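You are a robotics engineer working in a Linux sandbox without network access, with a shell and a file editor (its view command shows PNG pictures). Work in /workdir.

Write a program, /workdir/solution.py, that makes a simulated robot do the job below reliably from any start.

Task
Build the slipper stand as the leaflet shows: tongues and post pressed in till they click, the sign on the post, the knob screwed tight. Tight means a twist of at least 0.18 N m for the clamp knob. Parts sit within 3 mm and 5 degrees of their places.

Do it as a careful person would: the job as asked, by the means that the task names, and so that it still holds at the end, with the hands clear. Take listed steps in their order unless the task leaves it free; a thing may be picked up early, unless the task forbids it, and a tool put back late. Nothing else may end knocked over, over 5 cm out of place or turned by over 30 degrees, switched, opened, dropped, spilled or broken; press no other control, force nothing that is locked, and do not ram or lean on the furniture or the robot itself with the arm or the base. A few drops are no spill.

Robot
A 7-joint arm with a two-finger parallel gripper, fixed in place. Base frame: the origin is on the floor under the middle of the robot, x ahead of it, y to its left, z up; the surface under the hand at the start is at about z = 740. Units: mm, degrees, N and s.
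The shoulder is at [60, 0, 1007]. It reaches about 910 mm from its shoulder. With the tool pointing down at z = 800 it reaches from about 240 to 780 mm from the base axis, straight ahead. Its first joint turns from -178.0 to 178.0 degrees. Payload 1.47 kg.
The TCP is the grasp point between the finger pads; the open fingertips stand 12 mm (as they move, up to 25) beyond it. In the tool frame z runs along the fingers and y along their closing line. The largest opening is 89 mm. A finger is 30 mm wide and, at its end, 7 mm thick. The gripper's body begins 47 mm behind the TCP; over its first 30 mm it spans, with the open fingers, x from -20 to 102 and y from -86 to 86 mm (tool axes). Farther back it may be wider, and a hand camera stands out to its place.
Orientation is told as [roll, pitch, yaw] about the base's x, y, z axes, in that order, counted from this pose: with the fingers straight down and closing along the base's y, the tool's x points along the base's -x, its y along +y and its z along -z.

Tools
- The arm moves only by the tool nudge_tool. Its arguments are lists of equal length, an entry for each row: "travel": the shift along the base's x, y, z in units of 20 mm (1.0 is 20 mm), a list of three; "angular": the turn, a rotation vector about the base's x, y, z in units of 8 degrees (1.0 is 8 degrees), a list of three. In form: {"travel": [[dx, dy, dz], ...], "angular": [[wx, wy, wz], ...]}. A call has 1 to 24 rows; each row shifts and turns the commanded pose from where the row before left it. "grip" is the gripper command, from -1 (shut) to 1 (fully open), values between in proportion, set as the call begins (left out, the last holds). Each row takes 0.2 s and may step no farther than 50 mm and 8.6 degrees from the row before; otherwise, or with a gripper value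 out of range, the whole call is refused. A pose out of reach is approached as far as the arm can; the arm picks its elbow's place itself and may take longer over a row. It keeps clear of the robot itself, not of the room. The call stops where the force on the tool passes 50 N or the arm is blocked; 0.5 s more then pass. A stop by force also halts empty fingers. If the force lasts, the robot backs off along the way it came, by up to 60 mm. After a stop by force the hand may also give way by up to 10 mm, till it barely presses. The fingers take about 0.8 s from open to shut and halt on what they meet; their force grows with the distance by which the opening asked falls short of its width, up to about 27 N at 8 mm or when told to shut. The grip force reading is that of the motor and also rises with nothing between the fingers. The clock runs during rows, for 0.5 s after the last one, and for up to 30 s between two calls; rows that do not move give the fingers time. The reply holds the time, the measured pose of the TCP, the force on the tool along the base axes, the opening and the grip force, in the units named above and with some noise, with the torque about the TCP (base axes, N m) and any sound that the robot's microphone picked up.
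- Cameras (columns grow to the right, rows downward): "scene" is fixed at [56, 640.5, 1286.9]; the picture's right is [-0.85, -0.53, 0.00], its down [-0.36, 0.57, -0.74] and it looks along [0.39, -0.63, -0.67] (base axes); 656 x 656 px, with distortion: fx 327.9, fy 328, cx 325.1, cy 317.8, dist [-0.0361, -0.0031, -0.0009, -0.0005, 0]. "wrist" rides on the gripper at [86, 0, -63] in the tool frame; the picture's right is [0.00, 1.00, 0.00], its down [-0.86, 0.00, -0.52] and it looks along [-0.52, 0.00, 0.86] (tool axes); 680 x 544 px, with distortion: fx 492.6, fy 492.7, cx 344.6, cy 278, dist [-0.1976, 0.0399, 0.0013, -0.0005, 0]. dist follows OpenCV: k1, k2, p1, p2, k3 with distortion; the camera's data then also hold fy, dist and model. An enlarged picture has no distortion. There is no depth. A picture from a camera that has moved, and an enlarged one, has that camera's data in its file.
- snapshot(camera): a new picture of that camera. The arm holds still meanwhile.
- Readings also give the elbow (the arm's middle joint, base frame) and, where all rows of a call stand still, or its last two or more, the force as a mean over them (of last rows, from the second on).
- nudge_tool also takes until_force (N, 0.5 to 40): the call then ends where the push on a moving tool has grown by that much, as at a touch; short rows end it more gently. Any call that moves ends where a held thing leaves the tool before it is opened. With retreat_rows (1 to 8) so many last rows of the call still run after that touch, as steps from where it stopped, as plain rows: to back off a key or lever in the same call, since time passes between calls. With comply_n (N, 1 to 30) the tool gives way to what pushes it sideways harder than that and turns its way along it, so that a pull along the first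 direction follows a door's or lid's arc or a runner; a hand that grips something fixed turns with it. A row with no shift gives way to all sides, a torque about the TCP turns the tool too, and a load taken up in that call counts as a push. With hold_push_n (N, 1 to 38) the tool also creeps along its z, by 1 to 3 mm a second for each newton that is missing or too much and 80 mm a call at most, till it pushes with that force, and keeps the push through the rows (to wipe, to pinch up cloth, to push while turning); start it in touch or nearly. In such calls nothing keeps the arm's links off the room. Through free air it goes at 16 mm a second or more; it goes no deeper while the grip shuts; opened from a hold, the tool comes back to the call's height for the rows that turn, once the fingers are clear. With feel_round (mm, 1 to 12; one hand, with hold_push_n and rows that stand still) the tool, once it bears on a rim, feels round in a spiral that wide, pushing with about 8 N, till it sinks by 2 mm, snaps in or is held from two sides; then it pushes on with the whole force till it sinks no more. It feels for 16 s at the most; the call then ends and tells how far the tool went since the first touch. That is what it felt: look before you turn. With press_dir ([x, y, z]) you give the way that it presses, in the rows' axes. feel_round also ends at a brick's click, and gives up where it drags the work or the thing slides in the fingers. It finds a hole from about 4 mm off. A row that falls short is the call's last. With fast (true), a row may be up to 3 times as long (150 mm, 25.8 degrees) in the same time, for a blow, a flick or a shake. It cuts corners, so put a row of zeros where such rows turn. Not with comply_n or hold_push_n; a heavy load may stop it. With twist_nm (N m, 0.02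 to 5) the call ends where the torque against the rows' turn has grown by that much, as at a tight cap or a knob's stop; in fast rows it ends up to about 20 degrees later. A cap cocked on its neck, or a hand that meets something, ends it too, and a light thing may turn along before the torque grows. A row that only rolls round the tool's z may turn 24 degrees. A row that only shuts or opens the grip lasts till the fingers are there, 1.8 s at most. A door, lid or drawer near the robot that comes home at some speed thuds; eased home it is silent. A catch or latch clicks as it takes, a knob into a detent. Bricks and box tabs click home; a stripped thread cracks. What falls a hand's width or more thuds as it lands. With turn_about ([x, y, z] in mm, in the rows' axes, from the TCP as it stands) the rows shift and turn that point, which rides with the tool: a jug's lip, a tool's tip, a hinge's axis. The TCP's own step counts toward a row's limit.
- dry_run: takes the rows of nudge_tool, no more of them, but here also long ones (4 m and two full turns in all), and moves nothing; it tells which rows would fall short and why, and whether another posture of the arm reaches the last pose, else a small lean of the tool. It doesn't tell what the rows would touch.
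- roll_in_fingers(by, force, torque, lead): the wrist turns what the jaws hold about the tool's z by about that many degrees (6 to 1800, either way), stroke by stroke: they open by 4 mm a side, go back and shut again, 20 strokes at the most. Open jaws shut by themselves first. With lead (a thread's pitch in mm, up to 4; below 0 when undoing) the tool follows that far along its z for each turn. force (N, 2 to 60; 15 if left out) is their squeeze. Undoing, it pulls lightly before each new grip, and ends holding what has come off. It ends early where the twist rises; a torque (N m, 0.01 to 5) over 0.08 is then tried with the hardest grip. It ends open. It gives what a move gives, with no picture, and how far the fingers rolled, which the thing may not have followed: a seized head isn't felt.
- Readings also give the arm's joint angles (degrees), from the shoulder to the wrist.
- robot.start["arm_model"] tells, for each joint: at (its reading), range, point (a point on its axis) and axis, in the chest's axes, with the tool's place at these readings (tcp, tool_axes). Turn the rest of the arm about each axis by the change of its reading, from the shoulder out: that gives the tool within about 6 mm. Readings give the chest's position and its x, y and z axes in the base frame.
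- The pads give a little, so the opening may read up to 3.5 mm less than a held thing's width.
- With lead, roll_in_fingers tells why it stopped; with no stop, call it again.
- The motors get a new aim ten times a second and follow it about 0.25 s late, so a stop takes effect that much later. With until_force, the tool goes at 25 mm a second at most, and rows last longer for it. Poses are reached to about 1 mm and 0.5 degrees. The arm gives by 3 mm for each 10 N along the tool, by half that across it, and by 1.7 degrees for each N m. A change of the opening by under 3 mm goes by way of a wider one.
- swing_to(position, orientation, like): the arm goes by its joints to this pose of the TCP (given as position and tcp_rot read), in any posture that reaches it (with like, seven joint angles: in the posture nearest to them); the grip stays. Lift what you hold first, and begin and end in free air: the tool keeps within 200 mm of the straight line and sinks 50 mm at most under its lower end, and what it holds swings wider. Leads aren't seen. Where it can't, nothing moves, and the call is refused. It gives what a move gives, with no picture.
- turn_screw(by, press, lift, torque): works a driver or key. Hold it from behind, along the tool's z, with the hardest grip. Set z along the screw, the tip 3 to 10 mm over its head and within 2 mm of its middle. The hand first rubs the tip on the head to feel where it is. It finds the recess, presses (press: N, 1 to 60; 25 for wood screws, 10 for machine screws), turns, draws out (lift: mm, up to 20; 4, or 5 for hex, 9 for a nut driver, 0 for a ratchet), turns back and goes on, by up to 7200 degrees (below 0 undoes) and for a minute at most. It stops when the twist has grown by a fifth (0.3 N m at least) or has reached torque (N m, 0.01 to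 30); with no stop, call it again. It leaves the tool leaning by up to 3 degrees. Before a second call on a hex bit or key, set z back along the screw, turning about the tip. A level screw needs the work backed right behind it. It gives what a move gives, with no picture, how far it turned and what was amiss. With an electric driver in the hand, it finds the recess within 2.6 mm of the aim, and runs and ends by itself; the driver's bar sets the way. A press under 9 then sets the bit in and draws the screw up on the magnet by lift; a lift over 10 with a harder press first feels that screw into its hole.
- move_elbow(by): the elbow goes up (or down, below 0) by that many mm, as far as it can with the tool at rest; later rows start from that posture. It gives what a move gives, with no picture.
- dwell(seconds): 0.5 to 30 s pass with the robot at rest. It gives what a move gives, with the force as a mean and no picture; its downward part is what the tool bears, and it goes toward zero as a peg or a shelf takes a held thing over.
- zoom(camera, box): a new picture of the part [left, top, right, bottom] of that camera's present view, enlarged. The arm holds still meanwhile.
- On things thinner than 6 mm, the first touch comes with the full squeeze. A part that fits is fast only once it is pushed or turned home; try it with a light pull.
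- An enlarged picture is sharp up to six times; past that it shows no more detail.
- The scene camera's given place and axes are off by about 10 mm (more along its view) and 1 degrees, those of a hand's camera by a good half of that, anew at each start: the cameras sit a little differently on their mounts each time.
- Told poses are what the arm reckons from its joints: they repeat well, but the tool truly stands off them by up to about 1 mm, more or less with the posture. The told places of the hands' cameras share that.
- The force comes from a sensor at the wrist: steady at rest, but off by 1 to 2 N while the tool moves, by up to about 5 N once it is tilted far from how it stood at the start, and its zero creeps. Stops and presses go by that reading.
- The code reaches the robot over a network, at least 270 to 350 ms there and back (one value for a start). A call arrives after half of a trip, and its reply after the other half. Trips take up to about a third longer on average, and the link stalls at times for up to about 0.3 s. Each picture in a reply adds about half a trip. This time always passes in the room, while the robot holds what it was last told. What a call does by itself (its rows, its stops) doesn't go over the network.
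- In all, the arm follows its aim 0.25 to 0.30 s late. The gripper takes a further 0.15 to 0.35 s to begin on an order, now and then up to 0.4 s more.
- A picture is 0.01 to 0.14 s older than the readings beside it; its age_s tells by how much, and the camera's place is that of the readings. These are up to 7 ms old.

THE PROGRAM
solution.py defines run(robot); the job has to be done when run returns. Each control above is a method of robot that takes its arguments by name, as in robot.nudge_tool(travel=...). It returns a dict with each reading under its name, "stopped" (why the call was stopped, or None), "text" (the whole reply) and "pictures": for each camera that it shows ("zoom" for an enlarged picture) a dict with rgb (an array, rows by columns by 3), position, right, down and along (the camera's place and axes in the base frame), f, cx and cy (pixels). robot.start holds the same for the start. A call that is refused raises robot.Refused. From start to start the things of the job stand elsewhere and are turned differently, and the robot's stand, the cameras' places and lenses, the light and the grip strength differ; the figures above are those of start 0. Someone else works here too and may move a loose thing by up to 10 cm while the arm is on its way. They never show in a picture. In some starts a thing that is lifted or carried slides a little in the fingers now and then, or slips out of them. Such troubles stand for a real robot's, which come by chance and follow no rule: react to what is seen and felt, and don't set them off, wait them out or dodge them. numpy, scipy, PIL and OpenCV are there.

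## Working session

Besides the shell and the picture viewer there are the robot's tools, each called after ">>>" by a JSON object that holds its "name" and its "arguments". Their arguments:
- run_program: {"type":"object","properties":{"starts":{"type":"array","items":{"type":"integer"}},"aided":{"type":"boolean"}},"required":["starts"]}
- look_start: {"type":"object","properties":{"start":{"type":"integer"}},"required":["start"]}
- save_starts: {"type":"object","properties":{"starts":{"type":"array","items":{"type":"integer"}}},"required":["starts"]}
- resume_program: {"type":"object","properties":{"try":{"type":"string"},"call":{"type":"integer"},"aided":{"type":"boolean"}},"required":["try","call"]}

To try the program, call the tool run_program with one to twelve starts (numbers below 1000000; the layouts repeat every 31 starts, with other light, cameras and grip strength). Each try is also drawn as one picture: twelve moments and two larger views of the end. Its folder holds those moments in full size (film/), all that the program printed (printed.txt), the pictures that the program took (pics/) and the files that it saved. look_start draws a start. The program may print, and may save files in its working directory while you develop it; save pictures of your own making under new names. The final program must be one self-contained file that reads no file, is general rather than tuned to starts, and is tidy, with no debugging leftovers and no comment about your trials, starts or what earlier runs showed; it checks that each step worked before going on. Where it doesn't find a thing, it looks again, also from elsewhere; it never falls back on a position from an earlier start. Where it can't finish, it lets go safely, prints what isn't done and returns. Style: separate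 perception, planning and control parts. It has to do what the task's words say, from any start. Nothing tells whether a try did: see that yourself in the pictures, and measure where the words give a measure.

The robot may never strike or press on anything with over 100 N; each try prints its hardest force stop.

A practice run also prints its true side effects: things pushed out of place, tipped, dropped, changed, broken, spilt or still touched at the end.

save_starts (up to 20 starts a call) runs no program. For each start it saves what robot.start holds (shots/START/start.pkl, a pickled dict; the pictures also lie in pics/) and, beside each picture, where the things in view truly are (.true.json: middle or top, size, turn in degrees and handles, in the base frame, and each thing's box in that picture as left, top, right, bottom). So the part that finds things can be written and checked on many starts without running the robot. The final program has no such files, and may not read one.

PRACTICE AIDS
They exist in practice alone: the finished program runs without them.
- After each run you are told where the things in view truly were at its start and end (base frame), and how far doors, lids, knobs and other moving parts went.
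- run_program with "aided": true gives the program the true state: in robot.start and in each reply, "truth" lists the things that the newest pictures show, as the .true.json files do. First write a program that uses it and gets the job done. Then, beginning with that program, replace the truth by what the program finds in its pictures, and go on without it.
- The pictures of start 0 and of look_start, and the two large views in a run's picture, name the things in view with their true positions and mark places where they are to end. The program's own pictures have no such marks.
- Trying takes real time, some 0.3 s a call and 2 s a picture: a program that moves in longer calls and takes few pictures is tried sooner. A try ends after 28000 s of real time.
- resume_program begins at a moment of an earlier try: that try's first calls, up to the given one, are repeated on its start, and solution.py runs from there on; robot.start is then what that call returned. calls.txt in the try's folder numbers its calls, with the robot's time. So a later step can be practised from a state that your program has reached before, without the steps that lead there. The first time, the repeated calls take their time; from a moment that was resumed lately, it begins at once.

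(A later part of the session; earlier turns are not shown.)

>>> {"name": "run_program", "arguments": {"starts": [2000,2001,2002,2003,2004,2005,2006,2007,2008,2009,2010,2011], "aided": false}}

```text
start 2000: the program ran to its end; ended at 768 s after 286 calls; force stops 0; side effects: none; picture: runs/031_start2000/film.png
truly, at the start (base frame, mm): slipper stand base middle [467.0, 42.0, 753.0], turned -159.0 degrees; slipper sign middle [447.0, -216.0, 758.0], turned 146.0 degrees; short tongue middle [612.0, -271.0, 746.0], turned -82.0 degrees; short tongue middle [626.0, 223.0, 746.0], turned -89.0 degrees; long tongue middle [725.0, 332.0, 746.0], turned -100.0 degrees; long tongue middle [669.0, -158.0, 746.0], turned -86.0 degrees; stand post middle [705.0, 33.0, 749.0], turned 173.0 degrees; clamp knob middle [594.0, 308.0, 754.0], turned -107.0 degrees; small nine tile middle [500.0, 405.0, 749.0], turned -78.0 degrees
truly, at the end (base frame, mm): slipper stand base middle [468.0, 42.0, 753.0], turned -159.0 degrees; slipper sign middle [468.0, 42.0, 974.0], turned -158.0 degrees; short tongue middle [514.0, 105.0, 815.0], turned -159.0 degrees; short tongue middle [391.0, 57.0, 815.0], turned -160.0 degrees; long tongue middle [422.0, -21.0, 840.0], turned 22.0 degrees; long tongue middle [544.0, 27.0, 840.0], turned 22.0 degrees; stand post middle [468.0, 42.0, 876.0], turned -159.0 degrees; clamp knob middle [468.0, 42.0, 1006.0], turned -166.0 degrees
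the stand is built

start 2001: the program ran to its end; ended at 773 s after 282 calls; force stops 0; side effects: none; picture: runs/031_start2001/film.png
truly, at the start (base frame, mm): slipper stand base middle [439.0, -149.0, 753.0], turned 1.0 degrees; slipper sign middle [629.0, -417.0, 758.0], turned 175.0 degrees; short tongue middle [619.0, -340.0, 746.0], turned -102.0 degrees; short tongue middle [537.0, 45.0, 746.0], turned -107.0 degrees; long tongue middle [687.0, 203.0, 746.0], turned -78.0 degrees; long tongue middle [671.0, -260.0, 746.0], turned -88.0 degrees; stand post middle [650.0, -52.0, 749.0], turned -179.0 degrees; clamp knob middle [503.0, 134.0, 754.0], turned 174.0 degrees; small nine tile middle [500.0, 305.0, 749.0], turned -78.0 degrees; small two tile middle [575.0, 305.0, 749.0], turned -65.0 degrees; small zero tile middle [500.0, 380.0, 749.0], turned -155.0 degrees; small six tile middle [575.0, 380.0, 749.0], turned -105.0 degrees; per sack tile middle [650.0, 370.0, 748.0], turned -110.0 degrees; small seven tile middle [500.0, 450.0, 749.0], turned -70.0 degrees; small one tile middle [575.0, 450.0, 749.0], turned -98.0 degrees
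truly, at the end (base frame, mm): slipper stand base middle [439.0, -149.0, 753.0], turned 1.0 degrees; slipper sign middle [439.0, -149.0, 974.0], turned -177.0 degrees; long tongue middle [373.0, -108.0, 840.0], turned 2.0 degrees; long tongue middle [505.0, -106.0, 840.0], turned 2.0 degrees; stand post middle [439.0, -149.0, 876.0], turned 2.0 degrees; clamp knob middle [439.0, -149.0, 1006.0], turned 117.0 degrees; small nine tile middle [500.0, 305.0, 749.0], turned -78.0 degrees; small zero tile middle [500.0, 380.0, 749.0], turned -155.0 degrees; small two tile middle [575.0, 305.0, 749.0], turned -65.0 degrees; small seven tile middle [500.0, 450.0, 749.0], turned -70.0 degrees; small six tile middle [575.0, 380.0, 749.0], turned -105.0 degrees
the stand is built

start 2002: the program ran to its end; ended at 829 s after 318 calls; force stops 0; side effects: none; picture: runs/031_start2002/film.png
truly, at the start (base frame, mm): slipper stand base middle [555.0, 25.0, 753.0], turned -174.0 degrees; slipper sign middle [487.0, -188.0, 758.0], turned 134.0 degrees; short tongue middle [668.0, -313.0, 746.0], turned -95.0 degrees; short tongue middle [755.0, 164.0, 746.0], turned -79.0 degrees; long tongue middle [661.0, 253.0, 746.0], turned -82.0 degrees; long tongue middle [678.0, -213.0, 746.0], turned -90.0 degrees; stand post middle [741.0, -27.0, 749.0], turned -179.0 degrees; clamp knob middle [468.0, 157.0, 754.0], turned 97.0 degrees
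truly, at the end (base frame, mm): slipper stand base middle [555.0, 25.0, 753.0], turned -174.0 degrees; slipper sign middle [555.0, 25.0, 974.0], turned -173.0 degrees; short tongue middle [616.0, 74.0, 815.0], turned -173.0 degrees; short tongue middle [485.0, 59.0, 815.0], turned -173.0 degrees; long tongue middle [626.0, -10.0, 840.0], turned -172.0 degrees; long tongue middle [494.0, -24.0, 840.0], turned 6.0 degrees; stand post middle [555.0, 25.0, 876.0], turned -173.0 degrees; clamp knob middle [555.0, 25.0, 1006.0], turned 59.0 degrees
the stand is built

start 2003: the program ran to its end; ended at 1222 s after 488 calls; force stops 0; side effects: none; picture: runs/031_start2003/film.png
truly, at the start (base frame, mm): slipper stand base middle [503.0, -69.0, 753.0], turned 3.0 degrees; slipper sign middle [468.0, -234.0, 758.0], turned -41.0 degrees; short tongue middle [624.0, -325.0, 746.0], turned -105.0 degrees; short tongue middle [762.0, 183.0, 746.0], turned -90.0 degrees; long tongue middle [673.0, 271.0, 746.0], turned -102.0 degrees; long tongue middle [695.0, -201.0, 746.0], turned -92.0 degrees; stand post middle [718.0, 2.0, 749.0], turned -160.0 degrees; clamp knob middle [546.0, 129.0, 754.0], turned -4.0 degrees; small nine tile middle [550.0, 355.0, 749.0], turned -78.0 degrees; small zero tile middle [550.0, 430.0, 749.0], turned -155.0 degrees; small two tile middle [625.0, 355.0, 749.0], turned -65.0 degrees; small seven tile middle [550.0, 500.0, 749.0], turned -70.0 degrees; small six tile middle [625.0, 430.0, 749.0], turned -105.0 degrees; small one tile middle [625.0, 500.0, 749.0], turned -98.0 degrees; per sack tile middle [700.0, 420.0, 748.0], turned -110.0 degrees
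truly, at the end (base frame, mm): slipper stand base middle [503.0, -69.0, 753.0], turned 3.0 degrees; slipper sign middle [503.0, -69.0, 974.0], turned 4.0 degrees; short tongue middle [571.0, -108.0, 815.0], turned 2.0 degrees; short tongue middle [439.0, -114.0, 815.0], turned 3.0 degrees; long tongue middle [567.0, -24.0, 840.0], turned -177.0 degrees; long tongue middle [435.0, -30.0, 840.0], turned 3.0 degrees; stand post middle [503.0, -69.0, 876.0], turned 2.0 degrees; clamp knob middle [503.0, -69.0, 1006.0], turned -63.0 degrees; small nine tile middle [550.0, 355.0, 749.0], turned -78.0 degrees
setback while mounting the long tongue: the long tongue slipped out of the fingers
setback while mounting the short tongue: the short tongue slipped out of the fingers
setback while mounting the short tongue: the short tongue slipped out of the fingers
setback while mounting the short tongue: the short tongue is no longer where it was
setback while mounting the short tongue: the short tongue slipped out of the fingers
the stand is built

start 2004: the program ran to its end; ended at 893 s after 330 calls; force stops 0; side effects: none; picture: runs/031_start2004/film.png
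truly, at the start (base frame, mm): slipper stand base middle [502.0, 1.0, 753.0], turned -161.0 degrees; slipper sign middle [451.0, -314.0, 758.0], turned 173.0 degrees; short tongue middle [657.0, -318.0, 746.0], turned -112.0 degrees; short tongue middle [666.0, 150.0, 746.0], turned -89.0 degrees; long tongue middle [770.0, 263.0, 746.0], turned -101.0 degrees; long tongue middle [614.0, -204.0, 746.0], turned -82.0 degrees; stand post middle [729.0, -15.0, 749.0], turned 177.0 degrees; clamp knob middle [396.0, 158.0, 754.0], turned 173.0 degrees
truly, at the end (base frame, mm): slipper stand base middle [502.0, 1.0, 753.0], turned -161.0 degrees; slipper sign middle [502.0, 1.0, 974.0], turned -162.0 degrees; short tongue middle [551.0, 62.0, 815.0], turned -161.0 degrees; short tongue middle [426.0, 20.0, 815.0], turned -160.0 degrees; long tongue middle [453.0, -60.0, 840.0], turned -161.0 degrees; long tongue middle [578.0, -18.0, 840.0], turned 19.0 degrees; stand post middle [502.0, 1.0, 876.0], turned -162.0 degrees; clamp knob middle [502.0, 1.0, 1006.0], turned 132.0 degrees
setback while mounting the short tongue: the fingers met something on their way to the short tongue
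the stand is built

start 2005: the program ran to its end; ended at 756 s after 281 calls; force stops 0; side effects: none; picture: runs/031_start2005/film.png
truly, at the start (base frame, mm): slipper stand base middle [546.0, -29.0, 753.0], turned 7.0 degrees; slipper sign middle [436.0, -233.0, 758.0], turned 59.0 degrees; short tongue middle [632.0, -292.0, 746.0], turned -65.0 degrees; short tongue middle [590.0, 115.0, 746.0], turned -93.0 degrees; long tongue middle [631.0, 268.0, 746.0], turned -92.0 degrees; long tongue middle [655.0, -188.0, 746.0], turned -94.0 degrees; stand post middle [747.0, 1.0, 749.0], turned -179.0 degrees; clamp knob middle [477.0, 158.0, 754.0], turned -70.0 degrees
truly, at the end (base frame, mm): slipper stand base middle [546.0, -29.0, 753.0], turned 7.0 degrees; slipper sign middle [546.0, -29.0, 974.0], turned -172.0 degrees; short tongue middle [617.0, -62.0, 815.0], turned 7.0 degrees; short tongue middle [486.0, -79.0, 815.0], turned 7.0 degrees; long tongue middle [475.0, 5.0, 840.0], turned -172.0 degrees; long tongue middle [606.0, 21.0, 840.0], turned 7.0 degrees; stand post middle [546.0, -29.0, 876.0], turned 7.0 degrees; clamp knob middle [546.0, -29.0, 1006.0], turned -118.0 degrees; small nine tile middle [500.0, 355.0, 749.0], turned -78.0 degrees; small zero tile middle [500.0, 430.0, 749.0], turned -155.0 degrees; small two tile middle [575.0, 355.0, 749.0], turned -65.0 degrees
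the stand is built

start 2006: the program ran to its end; ended at 2397 s after 1055 calls; force stops 0; side effects: none; picture: runs/031_start2006/film.png
truly, at the start (base frame, mm): slipper stand base middle [513.0, -59.0, 753.0], turned -127.0 degrees; slipper sign middle [489.0, -313.0, 758.0], turned 175.0 degrees; short tongue middle [622.0, -377.0, 746.0], turned -83.0 degrees; short tongue middle [709.0, 129.0, 746.0], turned -99.0 degrees; long tongue middle [721.0, 225.0, 746.0], turned -101.0 degrees; long tongue middle [668.0, -256.0, 746.0], turned -93.0 degrees; stand post middle [722.0, -42.0, 749.0], turned 162.0 degrees; clamp knob middle [321.0, 84.0, 754.0], turned 82.0 degrees
truly, at the end (base frame, mm): slipper stand base middle [513.0, -59.0, 753.0], turned -127.0 degrees; slipper sign middle [513.0, -59.0, 974.0], turned -127.0 degrees; short tongue middle [439.0, -87.0, 815.0], turned -128.0 degrees; short tongue middle [519.0, 19.0, 815.0], turned -129.0 degrees; long tongue middle [586.0, -32.0, 840.0], turned -128.0 degrees; stand post middle [513.0, -59.0, 876.0], turned -127.0 degrees; clamp knob middle [513.0, -59.0, 1006.0], turned 48.0 degrees; small nine tile middle [500.0, 305.0, 749.0], turned -78.0 degrees; small zero tile middle [500.0, 380.0, 749.0], turned -155.0 degrees; small two tile middle [575.0, 305.0, 749.0], turned -65.0 degrees; small seven tile middle [500.0, 450.0, 749.0], turned -70.0 degrees; small six tile middle [575.0, 380.0, 749.0], turned -105.0 degrees
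setback while tightening the knob: the knob is not where it should be
setback while mounting the knob: no knob is to be seen
setback while mounting the knob: no knob is to be seen
setback while mounting the knob: no knob is to be seen
setback while mounting the knob: no knob is to be seen
setback while mounting the knob: no knob is to be seen
setback while mounting the knob: no knob is to be seen
setback while mounting the knob: no knob is to be seen
setback while mounting the knob: no knob is to be seen
setback while mounting the knob: no knob is to be seen
setback while mounting the knob: no knob is to be seen
not done: mounting the knob, tightening the knob

start 2007: the program ran to its end; ended at 1023 s after 397 calls; force stops 0; side effects: none; picture: runs/031_start2007/film.png
truly, at the start (base frame, mm): slipper stand base middle [615.0, 3.0, 753.0], turned -96.0 degrees; slipper sign middle [374.0, -205.0, 758.0], turned 132.0 degrees; short tongue middle [546.0, -321.0, 746.0], turned -79.0 degrees; short tongue middle [661.0, 174.0, 746.0], turned -95.0 degrees; long tongue middle [570.0, 258.0, 746.0], turned -92.0 degrees; long tongue middle [620.0, -194.0, 746.0], turned -93.0 degrees; stand post middle [752.0, -25.0, 749.0], turned 179.0 degrees; clamp knob middle [456.0, -19.0, 754.0], turned 16.0 degrees; small nine tile middle [500.0, 355.0, 749.0], turned -78.0 degrees; small zero tile middle [500.0, 430.0, 749.0], turned -155.0 degrees; small seven tile middle [500.0, 500.0, 749.0], turned -70.0 degrees; small two tile middle [575.0, 355.0, 749.0], turned -65.0 degrees; small six tile middle [575.0, 430.0, 749.0], turned -105.0 degrees; small one tile middle [575.0, 500.0, 749.0], turned -98.0 degrees; per sack tile middle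 [650.0, 420.0, 748.0], turned -110.0 degrees; round sale tile middle [650.0, 500.0, 748.0], turned -40.0 degrees
truly, at the end (base frame, mm): slipper stand base middle [615.0, 4.0, 753.0], turned -96.0 degrees; slipper sign middle [615.0, 4.0, 974.0], turned 84.0 degrees; short tongue middle [580.0, 74.0, 815.0], turned -96.0 degrees; short tongue middle [566.0, -58.0, 815.0], turned -97.0 degrees; long tongue middle [664.0, 65.0, 840.0], turned -97.0 degrees; long tongue middle [650.0, -67.0, 840.0], turned -97.0 degrees; stand post middle [615.0, 4.0, 876.0], turned -96.0 degrees; clamp knob middle [615.0, 4.0, 1006.0], turned 16.0 degrees
setback while mounting the short tongue: the short tongue slipped out of the fingers
setback while mounting the short tongue: the short tongue slipped out of the fingers
the stand is built

start 2008: the program ran to its end; ended at 1152 s after 468 calls; force stops 0; side effects: none; picture: runs/031_start2008/film.png
truly, at the start (base frame, mm): slipper stand base middle [456.0, -49.0, 753.0], turned -166.0 degrees; slipper sign middle [673.0, 24.0, 758.0], turned -86.0 degrees; short tongue middle [713.0, -257.0, 746.0], turned -97.0 degrees; short tongue middle [637.0, 161.0, 746.0], turned -111.0 degrees; long tongue middle [625.0, 329.0, 746.0], turned -94.0 degrees; long tongue middle [702.0, -161.0, 746.0], turned -94.0 degrees; stand post middle [782.0, 51.0, 749.0], turned -171.0 degrees; clamp knob middle [883.0, 104.0, 754.0], turned 66.0 degrees
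truly, at the end (base frame, mm): slipper stand base middle [456.0, -49.0, 753.0], turned -166.0 degrees; slipper sign middle [456.0, -48.0, 974.0], turned -165.0 degrees; short tongue middle [382.0, -24.0, 815.0], turned -165.0 degrees; short tongue middle [510.0, 8.0, 815.0], turned -165.0 degrees; long tongue middle [402.0, -105.0, 840.0], turned 13.0 degrees; long tongue middle [531.0, -74.0, 840.0], turned 13.0 degrees; stand post middle [456.0, -49.0, 876.0], turned -166.0 degrees; clamp knob middle [456.0, -49.0, 1006.0], turned -24.0 degrees; small nine tile middle [550.0, 405.0, 749.0], turned -78.0 degrees
setback while mounting the long tongue: something holds down the long tongue
setback while mounting the post: the post slipped out of the fingers
setback while mounting the post: the post slipped out of the fingers
setback while mounting the short tongue: the short tongue slipped out of the fingers
the stand is built

start 2009: the program ran to its end; ended at 818 s after 306 calls; force stops 0; side effects: none; picture: runs/031_start2009/film.png
truly, at the start (base frame, mm): slipper stand base middle [645.0, -202.0, 753.0], turned -89.0 degrees; slipper sign middle [480.0, -410.0, 758.0], turned 14.0 degrees; short tongue middle [599.0, -522.0, 746.0], turned -96.0 degrees; short tongue middle [728.0, -28.0, 746.0], turned -90.0 degrees; long tongue middle [695.0, 64.0, 746.0], turned -77.0 degrees; long tongue middle [656.0, -401.0, 746.0], turned -85.0 degrees; stand post middle [755.0, -211.0, 749.0], turned -180.0 degrees; clamp knob middle [487.0, -166.0, 754.0], turned 12.0 degrees; small nine tile middle [500.0, 155.0, 749.0], turned -78.0 degrees; small two tile middle [575.0, 155.0, 749.0], turned -65.0 degrees
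truly, at the end (base frame, mm): slipper stand base middle [645.0, -202.0, 753.0], turned -89.0 degrees; slipper sign middle [645.0, -202.0, 974.0], turned 92.0 degrees; short tongue middle [602.0, -137.0, 815.0], turned -87.0 degrees; short tongue middle [605.0, -269.0, 815.0], turned -88.0 degrees; long tongue middle [689.0, -267.0, 840.0], turned -89.0 degrees; long tongue middle [686.0, -135.0, 840.0], turned -88.0 degrees; stand post middle [645.0, -202.0, 876.0], turned -88.0 degrees; small zero tile middle [500.0, 230.0, 749.0], turned -155.0 degrees; small seven tile middle [500.0, 300.0, 749.0], turned -70.0 degrees; small nine tile middle [500.0, 155.0, 749.0], turned -78.0 degrees; small six tile middle [575.0, 230.0, 749.0], turned -105.0 degrees; small one tile middle [575.0, 300.0, 749.0], turned -98.0 degrees; small two tile middle [575.0, 155.0, 749.0], turned -65.0 degrees
the stand is built

start 2010: the program ran to its end; ended at 952 s after 360 calls; force stops 0; side effects: none; picture: runs/031_start2010/film.png
truly, at the start (base frame, mm): slipper stand base middle [638.0, 23.0, 753.0], turned -88.0 degrees; slipper sign middle [454.0, -27.0, 758.0], turned 143.0 degrees; short tongue middle [613.0, -281.0, 746.0], turned -101.0 degrees; short tongue middle [564.0, 214.0, 746.0], turned -72.0 degrees; long tongue middle [645.0, 332.0, 746.0], turned -85.0 degrees; long tongue middle [639.0, -149.0, 746.0], turned -85.0 degrees; stand post middle [755.0, 39.0, 749.0], turned -180.0 degrees; clamp knob middle [490.0, 115.0, 754.0], turned 114.0 degrees; small nine tile middle [500.0, 405.0, 749.0], turned -78.0 degrees; small two tile middle [575.0, 405.0, 749.0], turned -65.0 degrees; small zero tile middle [500.0, 480.0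, 749.0], turned -155.0 degrees
truly, at the end (base frame, mm): slipper stand base middle [637.0, 24.0, 753.0], turned -88.0 degrees; slipper sign middle [637.0, 24.0, 974.0], turned 92.0 degrees; short tongue middle [598.0, -44.0, 815.0], turned -86.0 degrees; short tongue middle [593.0, 88.0, 815.0], turned -87.0 degrees; long tongue middle [682.0, -41.0, 840.0], turned -87.0 degrees; long tongue middle [677.0, 91.0, 840.0], turned -87.0 degrees; stand post middle [637.0, 24.0, 876.0], turned -88.0 degrees; clamp knob middle [637.0, 24.0, 1006.0], turned 85.0 degrees
setback while mounting the short tongue: the short tongue slipped out of the fingers
the stand is built

start 2011: the program ran to its end; ended at 856 s after 332 calls; force stops 0; side effects: none; picture: runs/031_start2011/film.png
truly, at the start (base frame, mm): slipper stand base middle [422.0, -158.0, 753.0], turned 159.0 degrees; slipper sign middle [526.0, -366.0, 758.0], turned -28.0 degrees; short tongue middle [699.0, -315.0, 746.0], turned -54.0 degrees; short tongue middle [625.0, 153.0, 746.0], turned -105.0 degrees; long tongue middle [764.0, 247.0, 746.0], turned -87.0 degrees; long tongue middle [675.0, -196.0, 746.0], turned -85.0 degrees; stand post middle [658.0, -20.0, 749.0], turned -150.0 degrees; clamp knob middle [554.0, 271.0, 754.0], turned -64.0 degrees; small nine tile middle [500.0, 355.0, 749.0], turned -78.0 degrees; small zero tile middle [500.0, 430.0, 749.0], turned -155.0 degrees; small two tile middle [575.0, 355.0, 749.0], turned -65.0 degrees; small six tile middle [575.0, 430.0, 749.0], turned -105.0 degrees; small seven tile middle [500.0, 500.0, 749.0], turned -70.0 degrees; small one tile middle [575.0, 500.0, 749.0], turned -98.0 degrees;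 per sack tile middle [650.0, 420.0, 748.0], turned -110.0 degrees; round sale tile middle [650.0, 500.0, 748.0], turned -40.0 degrees
truly, at the end (base frame, mm): slipper stand base middle [422.0, -158.0, 753.0], turned 159.0 degrees; slipper sign middle [422.0, -159.0, 974.0], turned -22.0 degrees; short tongue middle [376.0, -95.0, 815.0], turned 158.0 degrees; short tongue middle [499.0, -144.0, 815.0], turned 158.0 degrees; long tongue middle [345.0, -173.0, 840.0], turned -22.0 degrees; long tongue middle [468.0, -222.0, 840.0], turned 159.0 degrees; stand post middle [422.0, -158.0, 876.0], turned 158.0 degrees; clamp knob middle [422.0, -158.0, 1006.0], turned -145.0 degrees; small nine tile middle [500.0, 355.0, 749.0], turned -78.0 degrees; small zero tile middle [500.0, 430.0, 749.0], turned -155.0 degrees; small two tile middle [575.0, 355.0, 749.0], turned -65.0 degrees
setback while mounting the long tongue: the long tongue slipped out of the fingers
the stand is built
```

```bash
cd /workdir && ls runs/031_start2006 && grep -n "roll_in" runs/031_start2006/calls.txt | cut -c1-260; ls runs/031_start2006/pics | wc -l; cat dev/hooks.py | head -80
```

```text
calls.txt
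film
film.png
pics
printed.txt
solution.py
298:298 697.1 s roll_in_fingers
299:299 748.5 s roll_in_fingers
300:300 808.0 s roll_in_fingers
301:301 820.9 s roll_in_fingers
526
import pickle, time as _time, functools
np.set_printoptions(suppress=True, precision=2, linewidth=200)
_B = {}
def _brief(o):
    keep = [l for l in o['text'].split('\n') if not l.startswith(('chest', 'elbow', 'joints allow', 'force' if 'mean force' in o else '$', 'grasp_force' if o['gripper_width'] > 60 else '$', '$' if _B.get('knob') else 'moment'))]
    return ' '.join(keep).replace('mean force','mf').replace('grasp_force','g').replace('position: ', '').replace('tcp_rot: ', '').replace('gripper_width', 'w').replace('joint angles', 'q').replace('; the commanded pose now lies on the row\'s line, as far along as the tool got','').replace('the force on the tool changed by as much as was asked','touch')
class _Spy:
    def __init__(s, r): s._r = r; s.start = r.start; s.Refused = r.Refused; s.n = 0
    def __getattr__(s, name):
        def call(**kw):
            try: o = getattr(s._r, name)(**kw)
            except s.Refused as e: print('   REFUSED', name, kw if name == 'swing_to' else '', e); raise
            s.n += 1
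            opts = {k: v for k, v in kw.items() if k not in ('travel', 'angular', 'camera', 'position', 'orientation', 'like')}
            if name == 'snapshot':
                b = _B.get('b'); print(f'   #{s.n} snap'); _B.setdefault('truths', []).append(o.get('truth'))
                if b: pickle.dump(dict(pic=o['pictures']['wrist'], pos=b.arm.reading['position'], rot=b.arm.reading['tcp_rot'], w=b.arm.reading['gripper_width'], mount=b.camera.mount, tint=b.camera.table_tint,
                    base=b.world.base, level=b.world.level, things=[(sh.name, p) for sh, p in b.world.things()], parts=[(p.pose, p.seat) for p in b.world.parts], held=b.held and b.held.shape.name, in_hand=b.in_hand, truth=o.get('truth')), open(f'v{s.n:03d}.pkl', 'wb'))
            else:
                print(f'   #{s.n} {name[:5]}{len(kw.get("travel", ()))}', opts or '', _brief(o), 'STOPPED' if o['stopped'] else '')
            return o
        return call
_fit_pose = fit_pose
def _trace(cls, name, show=None):
    f = getattr(cls, name)
    @functools.wraps(f)
    def g(self, *a, **k):
        t = _time.process_time(); r = f(self, *a, **k)
        print(f'  {name} {_time.process_time()-t:.1f}s', show(self, r, *a) if show else '')
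        return r
    setattr(cls, name, g)
def _p(M): return None if M is None else np.r_[M[:3, 3], Rotation.from_matrix(M[:3, :3]).as_rotvec(degrees=True)].round(2)
def _parts(b, *a): return [(p.shape.name, None if p.pose is None else (transform(p.pose, p.shape.middle).round(1).tolist(), p.pose[2, :3].round().tolist())) for p in b.world.parts if p.seat is None]
_trace(Builder, 'find_parts', _parts)
_trace(Builder, 'get_bearings', lambda b, r: (_p(b.camera.mount), _p(b.world.base)))
_trace(Builder, 'inspect', lambda b, r, part, place: (part.shape.name, place.round(), r, _p(b.world.pose_of(part)), None if b.world.pose_of(part) is None else transform(b.world.pose_of(part), part.shape.middle).round(1)))
_trace(Builder, 'survey', lambda b, r: [p.shape.name for p in b.world.parts if p is not b.held and b.world.pose_of(p) is None])
_trace(Planner, 'clearing', lambda s, r, *a: r and r.part.shape.name)
_trace(Planner, 'taking', lambda s, r, *a: r and (_p(r.grip.pose), r.grip.opening, round(r.cost, 2), _p(r.spot)))
def fit_pose(shape, guess, views, freedom, others=(), reach=5.0, axes=np.eye(3), about=None):
    import sys
    r = _fit_pose(shape, guess, views, freedom, others, reach, axes, about); who = sys._getframe(1).f_code.co_name
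    if who not in ('detect', '<listcomp>', 'calibrate', 'best_pose'):
        print(f'  fit {who} {shape.name} d', _p(inverse(guess) @ r.pose), f'seen {r.seen:.2f} agree {r.agreement:.2f}')
    return r
_init = Builder.__init__
def _new_init(self, robot):
    _init(self, _Spy(robot)); _B['b'] = self; self.first = robot.start
Builder.__init__ = _new_init

def save_state(b):
    pickle.dump(dict(mount=b.camera.mount, tint=b.camera.table_tint, cells=b.world.cells, clutter=b.world.clutter, base=b.world.base, level=b.world.level,
        parts=[(p.pose, p.seat) for p in b.world.parts], held=b.held and b.world.parts.index(b.held), in_hand=b.in_hand,
        start={k: v for k, v in b.first.items() if k != 'pictures'}, reading={k: v for k, v in b.arm.reading.items() if k != 'pictures'}), open(f's{b.robot.n:03d}.pkl', 'wb'))
def load_state(robot, path):
    d = pickle.load(open(path, 'rb')); now = robot.start; robot.start = d['start']
    b = Builder(robot); b.arm.reading = now if 'position' in now else d['reading']
    b.camera.mount, b.camera.table_tint, b.world.cells, b.world.base, b.world.level = d['mount'], d['tint'], d['cells'], d['base'], d['level']
    for p, (pose, seat) in zip(b.world.parts, d['parts']): p.pose, p.seat = pose, seat
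    b.world.clutter = d.get('clutter', b.world.blocked()); b.world.oddments = b.world.clutter & ~b.world.large(b.world.clutter)
    b.held = None if d['held'] is None else b.world.parts[d['held']]; b.in_hand = d['in_hand']; b.done = {'finding the kit', 'laying out the parts'}; b.robot.n = int(path[-7:-4])
    return b
def _saving(name):
    f = getattr(Builder, name)
    def g(self, *a, **k):
        print('==', name, getattr(a[0], 'name', '') if a else '', 'at call', self.robot.n); save_state(self)
        return f(self, *a, **k)
    setattr(Builder, name, g)
for _n in ('mount', 'plug', 'hang_sign', 'start_knob', 'tighten', 'recover'): _saving(_n)

_NAMES = {'long tongue': 'long tongue', 'short tongue': 'short tongue', 'post': 'stand post', 'sign': 'sign', 'knob': 'knob'}
_inspect = Builder.inspect
def _checked_inspect(self, part, place, **k):
    _B['truths'] = []; r = _inspect(self, part, place, **k); pose = self.world.pose_of(part)
    at = place if pose is None else transform(pose, part.shape.middle)
    T = [t for tr in _B['truths'] if tr for t in (tr['things'] if isinstance(tr, dict) else tr) if _NAMES[part.shape.name] in t['name']]
    t = min(T, key=lambda t: np.linalg.norm(np.array(t['centre']) - at), default=None)
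    print('  INSPECT', self.robot.n, part.shape.name, r, 'at', at.round(), 'true', t and (t['centre'], t.get('tilt'), round(float(np.linalg.norm(np.array(t['centre']) - at)), 1)),
          'tilt', None if pose is None else round(float(np.degrees(np.arccos(np.clip(pose[2, 2], -1, 1))))), 'up', None if pose is None else pose[2, :3].round(2))
    return r
```

View /workdir/runs/031_start2006/film.png

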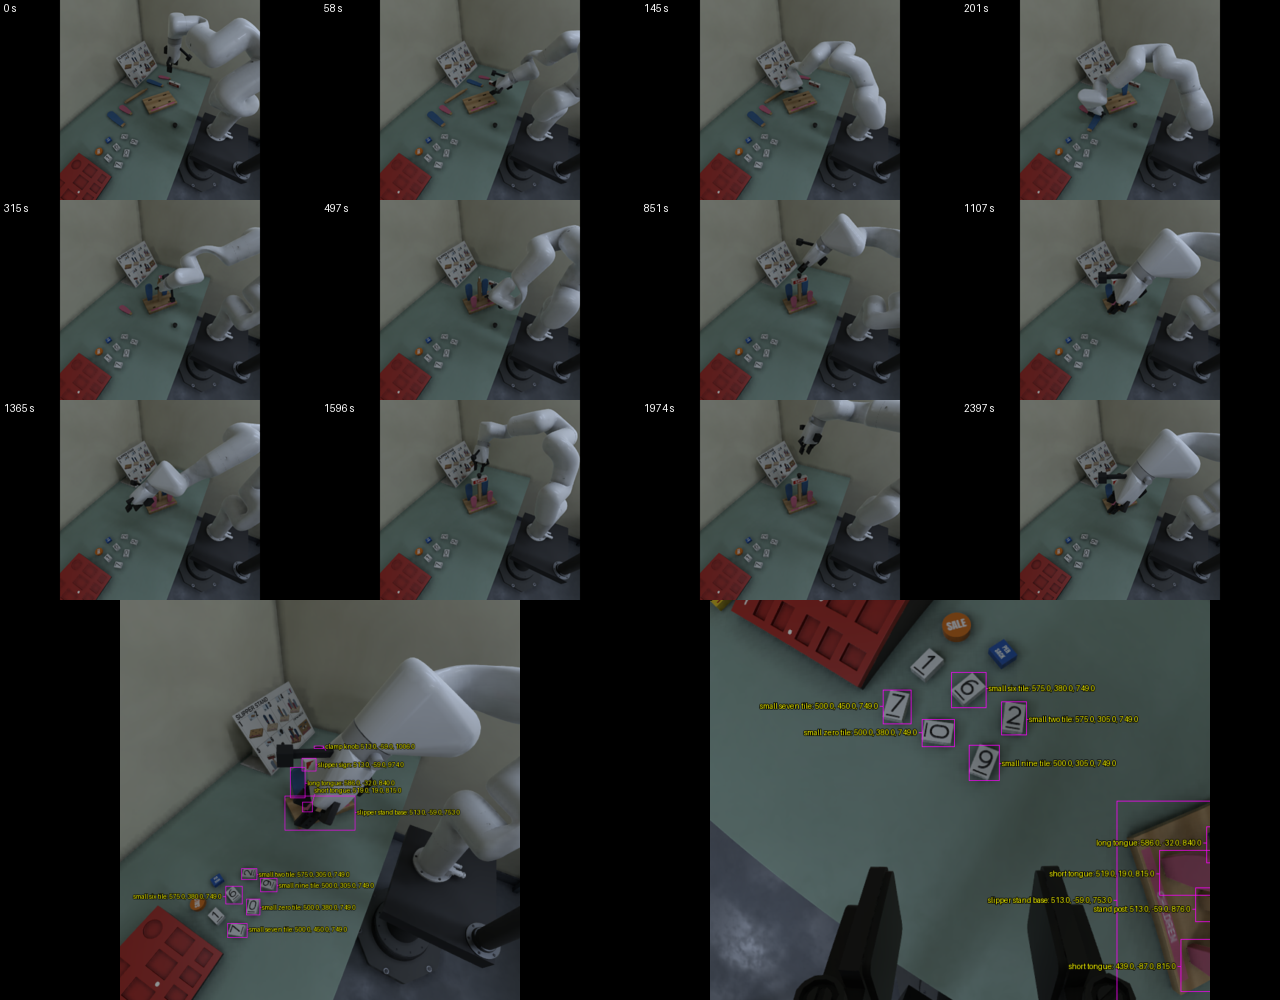

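```bash
cd /workdir && sed -n 280,312p runs/031_start2006/calls.txt; ls runs/031_start2006/pics | grep png | sed -n 55,80p; sed -n 1,300p src/20_perception.py
```

```text
280 607.1 s snapshot
281 609.6 s nudge_tool
282 612.3 s nudge_tool
283 614.0 s nudge_tool
284 616.6 s nudge_tool
285 618.4 s swing_to
286 619.8 s swing_to
287 621.2 s swing_to
288 622.7 s swing_to
289 624.3 s swing_to
290 624.7 s snapshot
291 627.0 s nudge_tool
292 627.4 s snapshot
293 631.1 s nudge_tool
294 637.0 s nudge_tool
295 638.9 s nudge_tool
296 640.6 s nudge_tool
297 642.7 s nudge_tool
298 697.1 s roll_in_fingers
299 748.5 s roll_in_fingers
300 808.0 s roll_in_fingers
301 820.9 s roll_in_fingers
302 823.1 s nudge_tool
303 823.5 s snapshot
304 827.5 s nudge_tool
305 829.8 s swing_to
306 831.1 s swing_to
307 831.5 s snapshot
308 833.8 s swing_to
309 835.0 s swing_to
310 836.4 s swing_to
311 836.7 s snapshot
312 839.1 s swing_to
131_wrist.png
138_wrist.png
148_wrist.png
162_wrist.png
165_wrist.png
170_wrist.png
179_wrist.png
188_wrist.png
200_wrist.png
210_wrist.png
212_wrist.png
218_wrist.png
227_wrist.png
238_wrist.png
251_wrist.png
265_wrist.png
267_wrist.png
273_wrist.png
281_wrist.png
291_wrist.png
293_wrist.png
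295_wrist.png
302_wrist.png
308_wrist.png
316_wrist.png
322_wrist.png
# ======================================================================================
# Perception
# ======================================================================================

# Each paint as (log red/green, log blue/green), counted from the table's own colour.
TINTS = [(TABLE, (0.0, 0.0)), (WHITE, (0.18, 0.03)), (WOOD, (0.36, -0.21)), (WOOD, (0.39, -0.31)),
         (WOOD, (0.55, -0.5)), (PINK, (0.84, 0.3)), (PINK, (0.55, 0.2)), (BLUE, (-0.1, 0.34)), (BLUE, (-0.33, 0.45)),
         (BLUE, (-0.5, 0.5)), (RED, (1.35, 0.05)), (RED, (0.8, -0.05)), (WHITE, (0.11, 0.22)), (OTHER, (-0.35, 0.95)),
         (OTHER, (0.9, -0.9)), (OTHER, (0.3, -1.0)), (OTHER, (-0.7, -0.3))]

# How far a fit may stray, in mm along and degrees about the axes that it is given.
ON_TABLE = (10, 10, 0.05, 0.02, 0.02, 10)
FREELY = (10, 10, 10, 10, 10, 10)
IN_HAND = (5, 0.5, 5, 1.5, 6, 1.5)
SEATED = (0.7, 0.7, 0.5, 1, 1, 1.5)
ARM_ERROR = (0.7, 0.7, 0.7, 0.12, 0.12, 0.12)


def tint_of(image):
    smooth = cv2.GaussianBlur(image, (0, 0), 1.2) + 2
    return np.log(smooth[..., [0, 2]] / smooth[..., 1:2]), smooth.mean(2)


def sample(image, at, how=cv2.INTER_LINEAR):
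    at = at.astype(np.float32)
    return cv2.remap(image, at[..., 0], at[..., 1], how)


def disc(radius):
    size = 2 * int(round(radius)) + 1
    return cv2.getStructuringElement(cv2.MORPH_ELLIPSE, (size, size))


def grow(mask, radius):
    return cv2.dilate(mask.astype(np.uint8), disc(radius)) > 0


class Camera:
    """What is learnt about the hand camera in this run: its true seat and the table's colour."""

    def __init__(self):
        self.mount = np.eye(4)
        self.table_tint = None

    @property
    def calibrated(self):
        return not np.allclose(self.mount, np.eye(4))

    def learn_colours(self, pictures):
        tints = np.vstack([tint_of(p['rgb'].astype(np.float32))[0][::3, ::3].reshape(-1, 2) for p in pictures])
        counts, reds, blues = np.histogram2d(*tints.T, bins=80, range=[[-0.8, 0.8]] * 2)
        red, blue = np.unravel_index(cv2.GaussianBlur(counts, (0, 0), 1).argmax(), counts.shape)
        near = np.linalg.norm(tints - (reds[red] + 0.01, blues[blue] + 0.01), axis=1) < 0.08
        self.table_tint = np.median(tints[near], axis=0).astype(np.float32)


class View:
    """A picture without its distortion, each pixel labelled with its paint."""

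    def __init__(self, camera, picture, tool, opening):
        self.camera, self.tool, self.opening = camera, tool, opening
        axes = np.column_stack([picture['right'], picture['down'], picture['along']])
        self.told = make_pose(Rotation.from_matrix(axes).as_matrix(), picture['position'])
        self.focal = picture['f']
        self._undistort(picture)
        self._label()
        self.mask_fingers()

    def mask_fingers(self):
        fingers = self.mask([transform(self.tool, corners) for corners in finger_boxes(self.opening)])
        self.usable = self.inside & ~grow(fingers, 7 if self.camera.calibrated else 45)

    def mask_load(self, things):
        self.usable &= ~self.cover(things, 25)
        return self

    def _undistort(self, picture):
        height, width = picture['rgb'].shape[:2]
        lens = np.array([[picture['f'], 0, picture['cx']], [0, picture.get('fy', picture['f']), picture['cy']], [0, 0, 1]])
        self.centre = np.array([picture['cx'] + 70, picture['cy'] + 50])
        ideal = np.array([[self.focal, 0, self.centre[0]], [0, self.focal, self.centre[1]], [0, 0, 1]])
        dist = np.array(picture.get('dist', np.zeros(5)), float)
        x, y = cv2.initUndistortRectifyMap(lens, dist, None, ideal, (width + 140, height + 100), cv2.CV_32FC1)
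        self.image = cv2.remap(picture['rgb'], x, y, cv2.INTER_CUBIC, borderMode=cv2.BORDER_REPLICATE).astype(np.float32)
        self.inside = (x > 2) & (x < width - 3) & (y > 2) & (y < height - 3)

    def _label(self):
        tint, light = tint_of(self.image)
        tint -= self.camera.table_tint
        distances = np.array([(tint[..., 0] - a) ** 2 + (tint[..., 1] - b) ** 2 for _, (a, b) in TINTS])
        self.labels = np.array([paint for paint, _ in TINTS], np.uint8)[distances.argmin(0)]
        table = light[(self.labels == TABLE) & self.inside]
        self.level = np.percentile(table if len(table) > 5000 else light[self.inside], 60)
        limit = np.array([0.33, 0.48, 0.38, 0.25, 0.2, 0.15, 0.4])[self.labels]
        self.labels[(self.labels == WHITE) & (light < 0.9 * self.level)] = GREY
        self.labels[light < limit * self.level] = DARK

    @property
    def pose(self):
        return self.told @ self.camera.mount

    @property
    def eye(self):
        return self.pose[:3, 3]

    def project(self, points):
        """Pixels of points, and their depths."""
        seen = transform(inverse(self.pose), points)
        depth = np.maximum(seen[..., 2], 1.0)
        return self.focal * seen[..., :2] / depth[..., None] + self.centre, depth

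    def rays(self, pixels):
        return np.column_stack([(pixels - self.centre) / self.focal, np.ones(len(pixels))]) @ self.pose[:3, :3].T

    def on_level(self, pixels, z):
        rays = self.rays(pixels)
        return self.eye + rays * ((z - self.eye[2]) / np.minimum(rays[:, 2], -0.05))[:, None]

    def shows(self, points):
        pixels, depth = self.project(points)
        return (sample(self.usable.view(np.uint8), pixels[None], cv2.INTER_NEAREST)[0] > 0) & (depth > 20)

    def mask(self, hulls):
        """The pixels covered by convex bodies, each given by its corners."""
        canvas = np.zeros(self.labels.shape, np.uint8)
        for corners in hulls:
            pixels, depth = self.project(corners)
            if (depth > 10).sum() > 2:
                outline = cv2.convexHull((np.clip(pixels[depth > 10], -2e4, 2e4) * 8).astype(np.int32))
                cv2.fillConvexPoly(canvas, outline, 1, shift=3)
        return canvas > 0

    def cover(self, things, margin=0):
        """The pixels covered by (shape, pose) pairs, grown by margin pixels."""
        return grow(self.mask([transform(pose, solid.corners) for shape, pose in things for solid in shape.solids]), margin)

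    def paints(self, paints):
        return cv2.LUT(self.labels, np.isin(np.arange(256), paints).astype(np.uint8)) > 0

    def depths(self, shape, pose):
        """How far away a shape's surface is at each pixel; infinite beside it."""
        depths, back = np.full(self.labels.shape, np.inf, np.float32), inverse(pose)
        for solid in shape.solids:
            rows, columns = np.nonzero(self.mask([transform(pose, solid.corners)]))
            ahead = transform(back, self.eye + self.rays(np.column_stack([columns, rows])))
            depths[rows, columns] = np.minimum(depths[rows, columns], solid.crossings(transform(back, self.eye), ahead)[0])
        return depths


class Backdrop:
    """What the known things account for in a view: their depths, and which pixels they leave fresh."""

    def __init__(self, view, things):
        self.view, self.things = view, []
        self.depths = np.full(view.labels.shape, np.inf, np.float32)
        self.fresh, self.outlines = view.usable.copy(), np.zeros_like(view.usable)
        for thing in things:
            self.add(*thing)

    def add(self, shape, pose):
        view = self.view
        self.things.append((shape, pose))
        self.depths = np.minimum(self.depths, view.depths(shape, pose))
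        for piece in (*shape.solids, *shape.marks):
            mask = view.mask([transform(pose, piece.corners)])
            if mask.any():
                wider = grow(mask, 4)
                self.fresh &= ~(wider & view.paints((WOOD,) if piece in BASE.solids else (*piece.paints, DARK, GREY)))
                self.outlines |= wider & grow(~mask, 4)


class Edges:
    """A shape's visible outline in one view, matched to the nearest likely edges of the picture."""

    def __init__(self, view, shape, pose, others, reach):
        self.view = view
        self._visible_outline(shape, pose, others)
        if len(self.points):
            self._search(reach)
        else:
            self.offset = self.scale = self.found = np.zeros(0)

    def _visible_outline(self, shape, pose, others):
        eye = transform(inverse(pose), self.view.eye)
        rows, paints, self.total = [], [], 0
        for piece in [*shape.solids, *shape.marks]:
            if not piece.paints:
                continue
            point, along, out = piece.outline(eye)
            keep = np.ones(len(point), bool)
            if piece in shape.solids:
                for solid in shape.solids:
                    if solid is not piece:
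                        beyond = 40 * unit(point - eye) * (shape is KNOB)
                        seam_shows = solid.paints not in ((), piece.paints)
                        keep &= ~solid.hides(eye, point + 0.5 * out + beyond, -0.6 if seam_shows else 0.3)
            self.total += keep.sum()
            rows.append(np.stack([point, point + along, point + out], axis=1)[keep])
            paints.append(np.tile(np.isin(PAINTS, piece.paints), (keep.sum(), 1)))
        rows, paints = transform(pose, np.vstack(rows)), np.vstack(paints)
        keep = self.view.shows(rows[:, 0]) if len(rows) else np.zeros(0, bool)
        for other, place in others:
            back = inverse(place)
            for solid in other.solids:
                keep &= ~solid.hides(transform(back, self.view.eye), transform(back, rows[:, 0]), 1.5)
        pixels, depth = self.view.project(rows[keep])
        self.points, self.paints, self.pixels = rows[keep, 0], paints[keep], pixels[:, 0]
        self.scale = self.view.focal / depth[:, 0]
        self.tangent = unit(pixels[:, 1] - pixels[:, 0])
        normal = self.tangent[:, ::-1] * (1, -1)
        self.normal = normal * np.sign(((pixels[:, 2] - pixels[:, 0]) * normal).sum(1, keepdims=True))

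    def _search(self, reach):
        """Along each normal, the sharpest step that has the piece's paint on its inner side."""
        limit = np.maximum(reach * self.scale, 2.0)
        half = int(2 * min(limit.max(), 70)) + 7
        steps = np.arange(-half, half + 1) / 2
        line = self.pixels[:, None] + self.normal[:, None] * steps[:, None]
        colour = sum(sample(self.view.image, line + self.tangent[:, None] * side) for side in (-2, -1, 0, 1, 2)) / 5
        contrast = np.linalg.norm(colour[:, 8:-4] - colour[:, 4:-8], axis=2) / self.view.level
        rows = np.arange(len(line))
        painted = self.paints[rows[:, None], sample(self.view.labels, line, cv2.INTER_NEAREST)].astype(float)
        usable = sample(self.view.usable.view(np.uint8), line, cv2.INTER_NEAREST) > 0
        inside, outside = (painted[:, :-12] + painted[:, 2:-10]) / 2, (painted[:, 12:] + painted[:, 10:-2]) / 2
        steps = steps[6:-6]
        merit = np.sqrt(contrast) * (0.2 + inside * (1 - 0.7 * outside)) * np.exp(-0.5 * (steps / limit[:, None]) ** 2)
        peak = (contrast[:, 1:-1] >= contrast[:, 2:]) & (contrast[:, 1:-1] > contrast[:, :-2])
        merit = (merit * usable[:, 6:-6] * (np.abs(steps) <= limit[:, None]))[:, 1:-1] * peak
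        best = merit.argmax(1) + 1
        before, top, after = (contrast[rows, best + k] for k in (-1, 0, 1))
        self.offset = steps[best] + 0.25 * np.clip((after - before) / (2 * top - before - after + 1e-9), -1, 1)
        self.found = (merit.max(1) > 0) * np.clip((top - 0.04) / 0.08, 0, 1)

    def gradient(self):
        """How each offset answers to a shift of its point in the base frame."""
        slant = (self.normal * (self.pixels - self.view.centre)).sum(1, keepdims=True) / self.view.focal
        return np.hstack([self.normal, -slant]) * self.scale[:, None] @ self.view.pose[:3, :3].T

    def jacobian(self, about):
        gradient = self.gradient()
        return np.hstack([gradient, np.cross(self.points - about, gradient)])

    def weights(self, reach):
        """Robust weights, eased because neighbouring points share their errors."""
        width = np.maximum(0.35 * reach * self.scale, 0.7)
        return self.found / (1 + (self.offset / width) ** 2) ** 2 / (0.25 + (0.25 * self.scale) ** 2) / 6

    def agreeing(self):
        return (np.abs(self.offset) < np.maximum(0.7 * self.scale, 1.2)) * self.found

    def weakest_agreement(self):
        """The share of the outline that agrees with the picture, for the direction in which it is least."""
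        agreeing, whole = self.normal.T * self.agreeing() @ self.normal, self.normal.T @ self.normal + 4 * np.eye(2)
        return np.linalg.eigvals(np.linalg.solve(whole, agreeing)).real.min()


class Fit:
    """A pose with how much of its outline is seen, and how much of that lies near and right on edges of the pictures."""

    def __init__(self, pose, edges):
        self.pose = pose
        count = sum(len(e.points) for e in edges)
        self.seen = count / max(1, sum(e.total for e in edges))
        self.support = sum(e.found.sum() for e in edges) / max(count, 12)
        self.agreement = sum(e.agreeing().sum() for e in edges) / max(count, 12)
        self.weakest = max((e.weakest_agreement() for e in edges), default=0.0)


def stiffness(freedom, axes):
    both = np.kron(np.eye(2), axes)
    return both @ np.diag(np.r_[freedom[:3], np.radians(freedom[3:])] ** -2.0) @ both.T


def narrowing(reach):
    """Search ranges that shrink from reach down to a millimetre."""
    return np.geomspace(reach, 1.0, 3 + int(2 * np.log2(reach)))


def fit_pose(shape, guess, views, freedom, others=(), reach=5.0, axes=np.eye(3), about=None):
    """Moves a shape from its guessed pose till its outline lies on the edges in the views."""
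    about = transform(guess, shape.middle) if about is None else about
    prior, step = stiffness(freedom, axes), np.zeros(6)
    for span in narrowing(reach):
        system, target = prior.copy(), -prior @ step
        for view in views:
            edges = Edges(view, shape, twist(step, about) @ guess, others, span)
            if len(edges.points):
                jacobian = edges.jacobian(about + step[:3])
                weighted = jacobian.T * edges.weights(span)
                system += weighted @ jacobian
                target += weighted @ edges.offset
        step += np.linalg.solve(system, target)
    pose = twist(step, about) @ guess
    return Fit(pose, [Edges(view, shape, pose, others, 1.5) for view in views])


def calibrate(camera, base, views):
    """Finds the camera's seat on the hand together with the base's pose, from views near and far.

    Each view may be off by the arm's own small error. Returns the pose and how many views bore it out.
```

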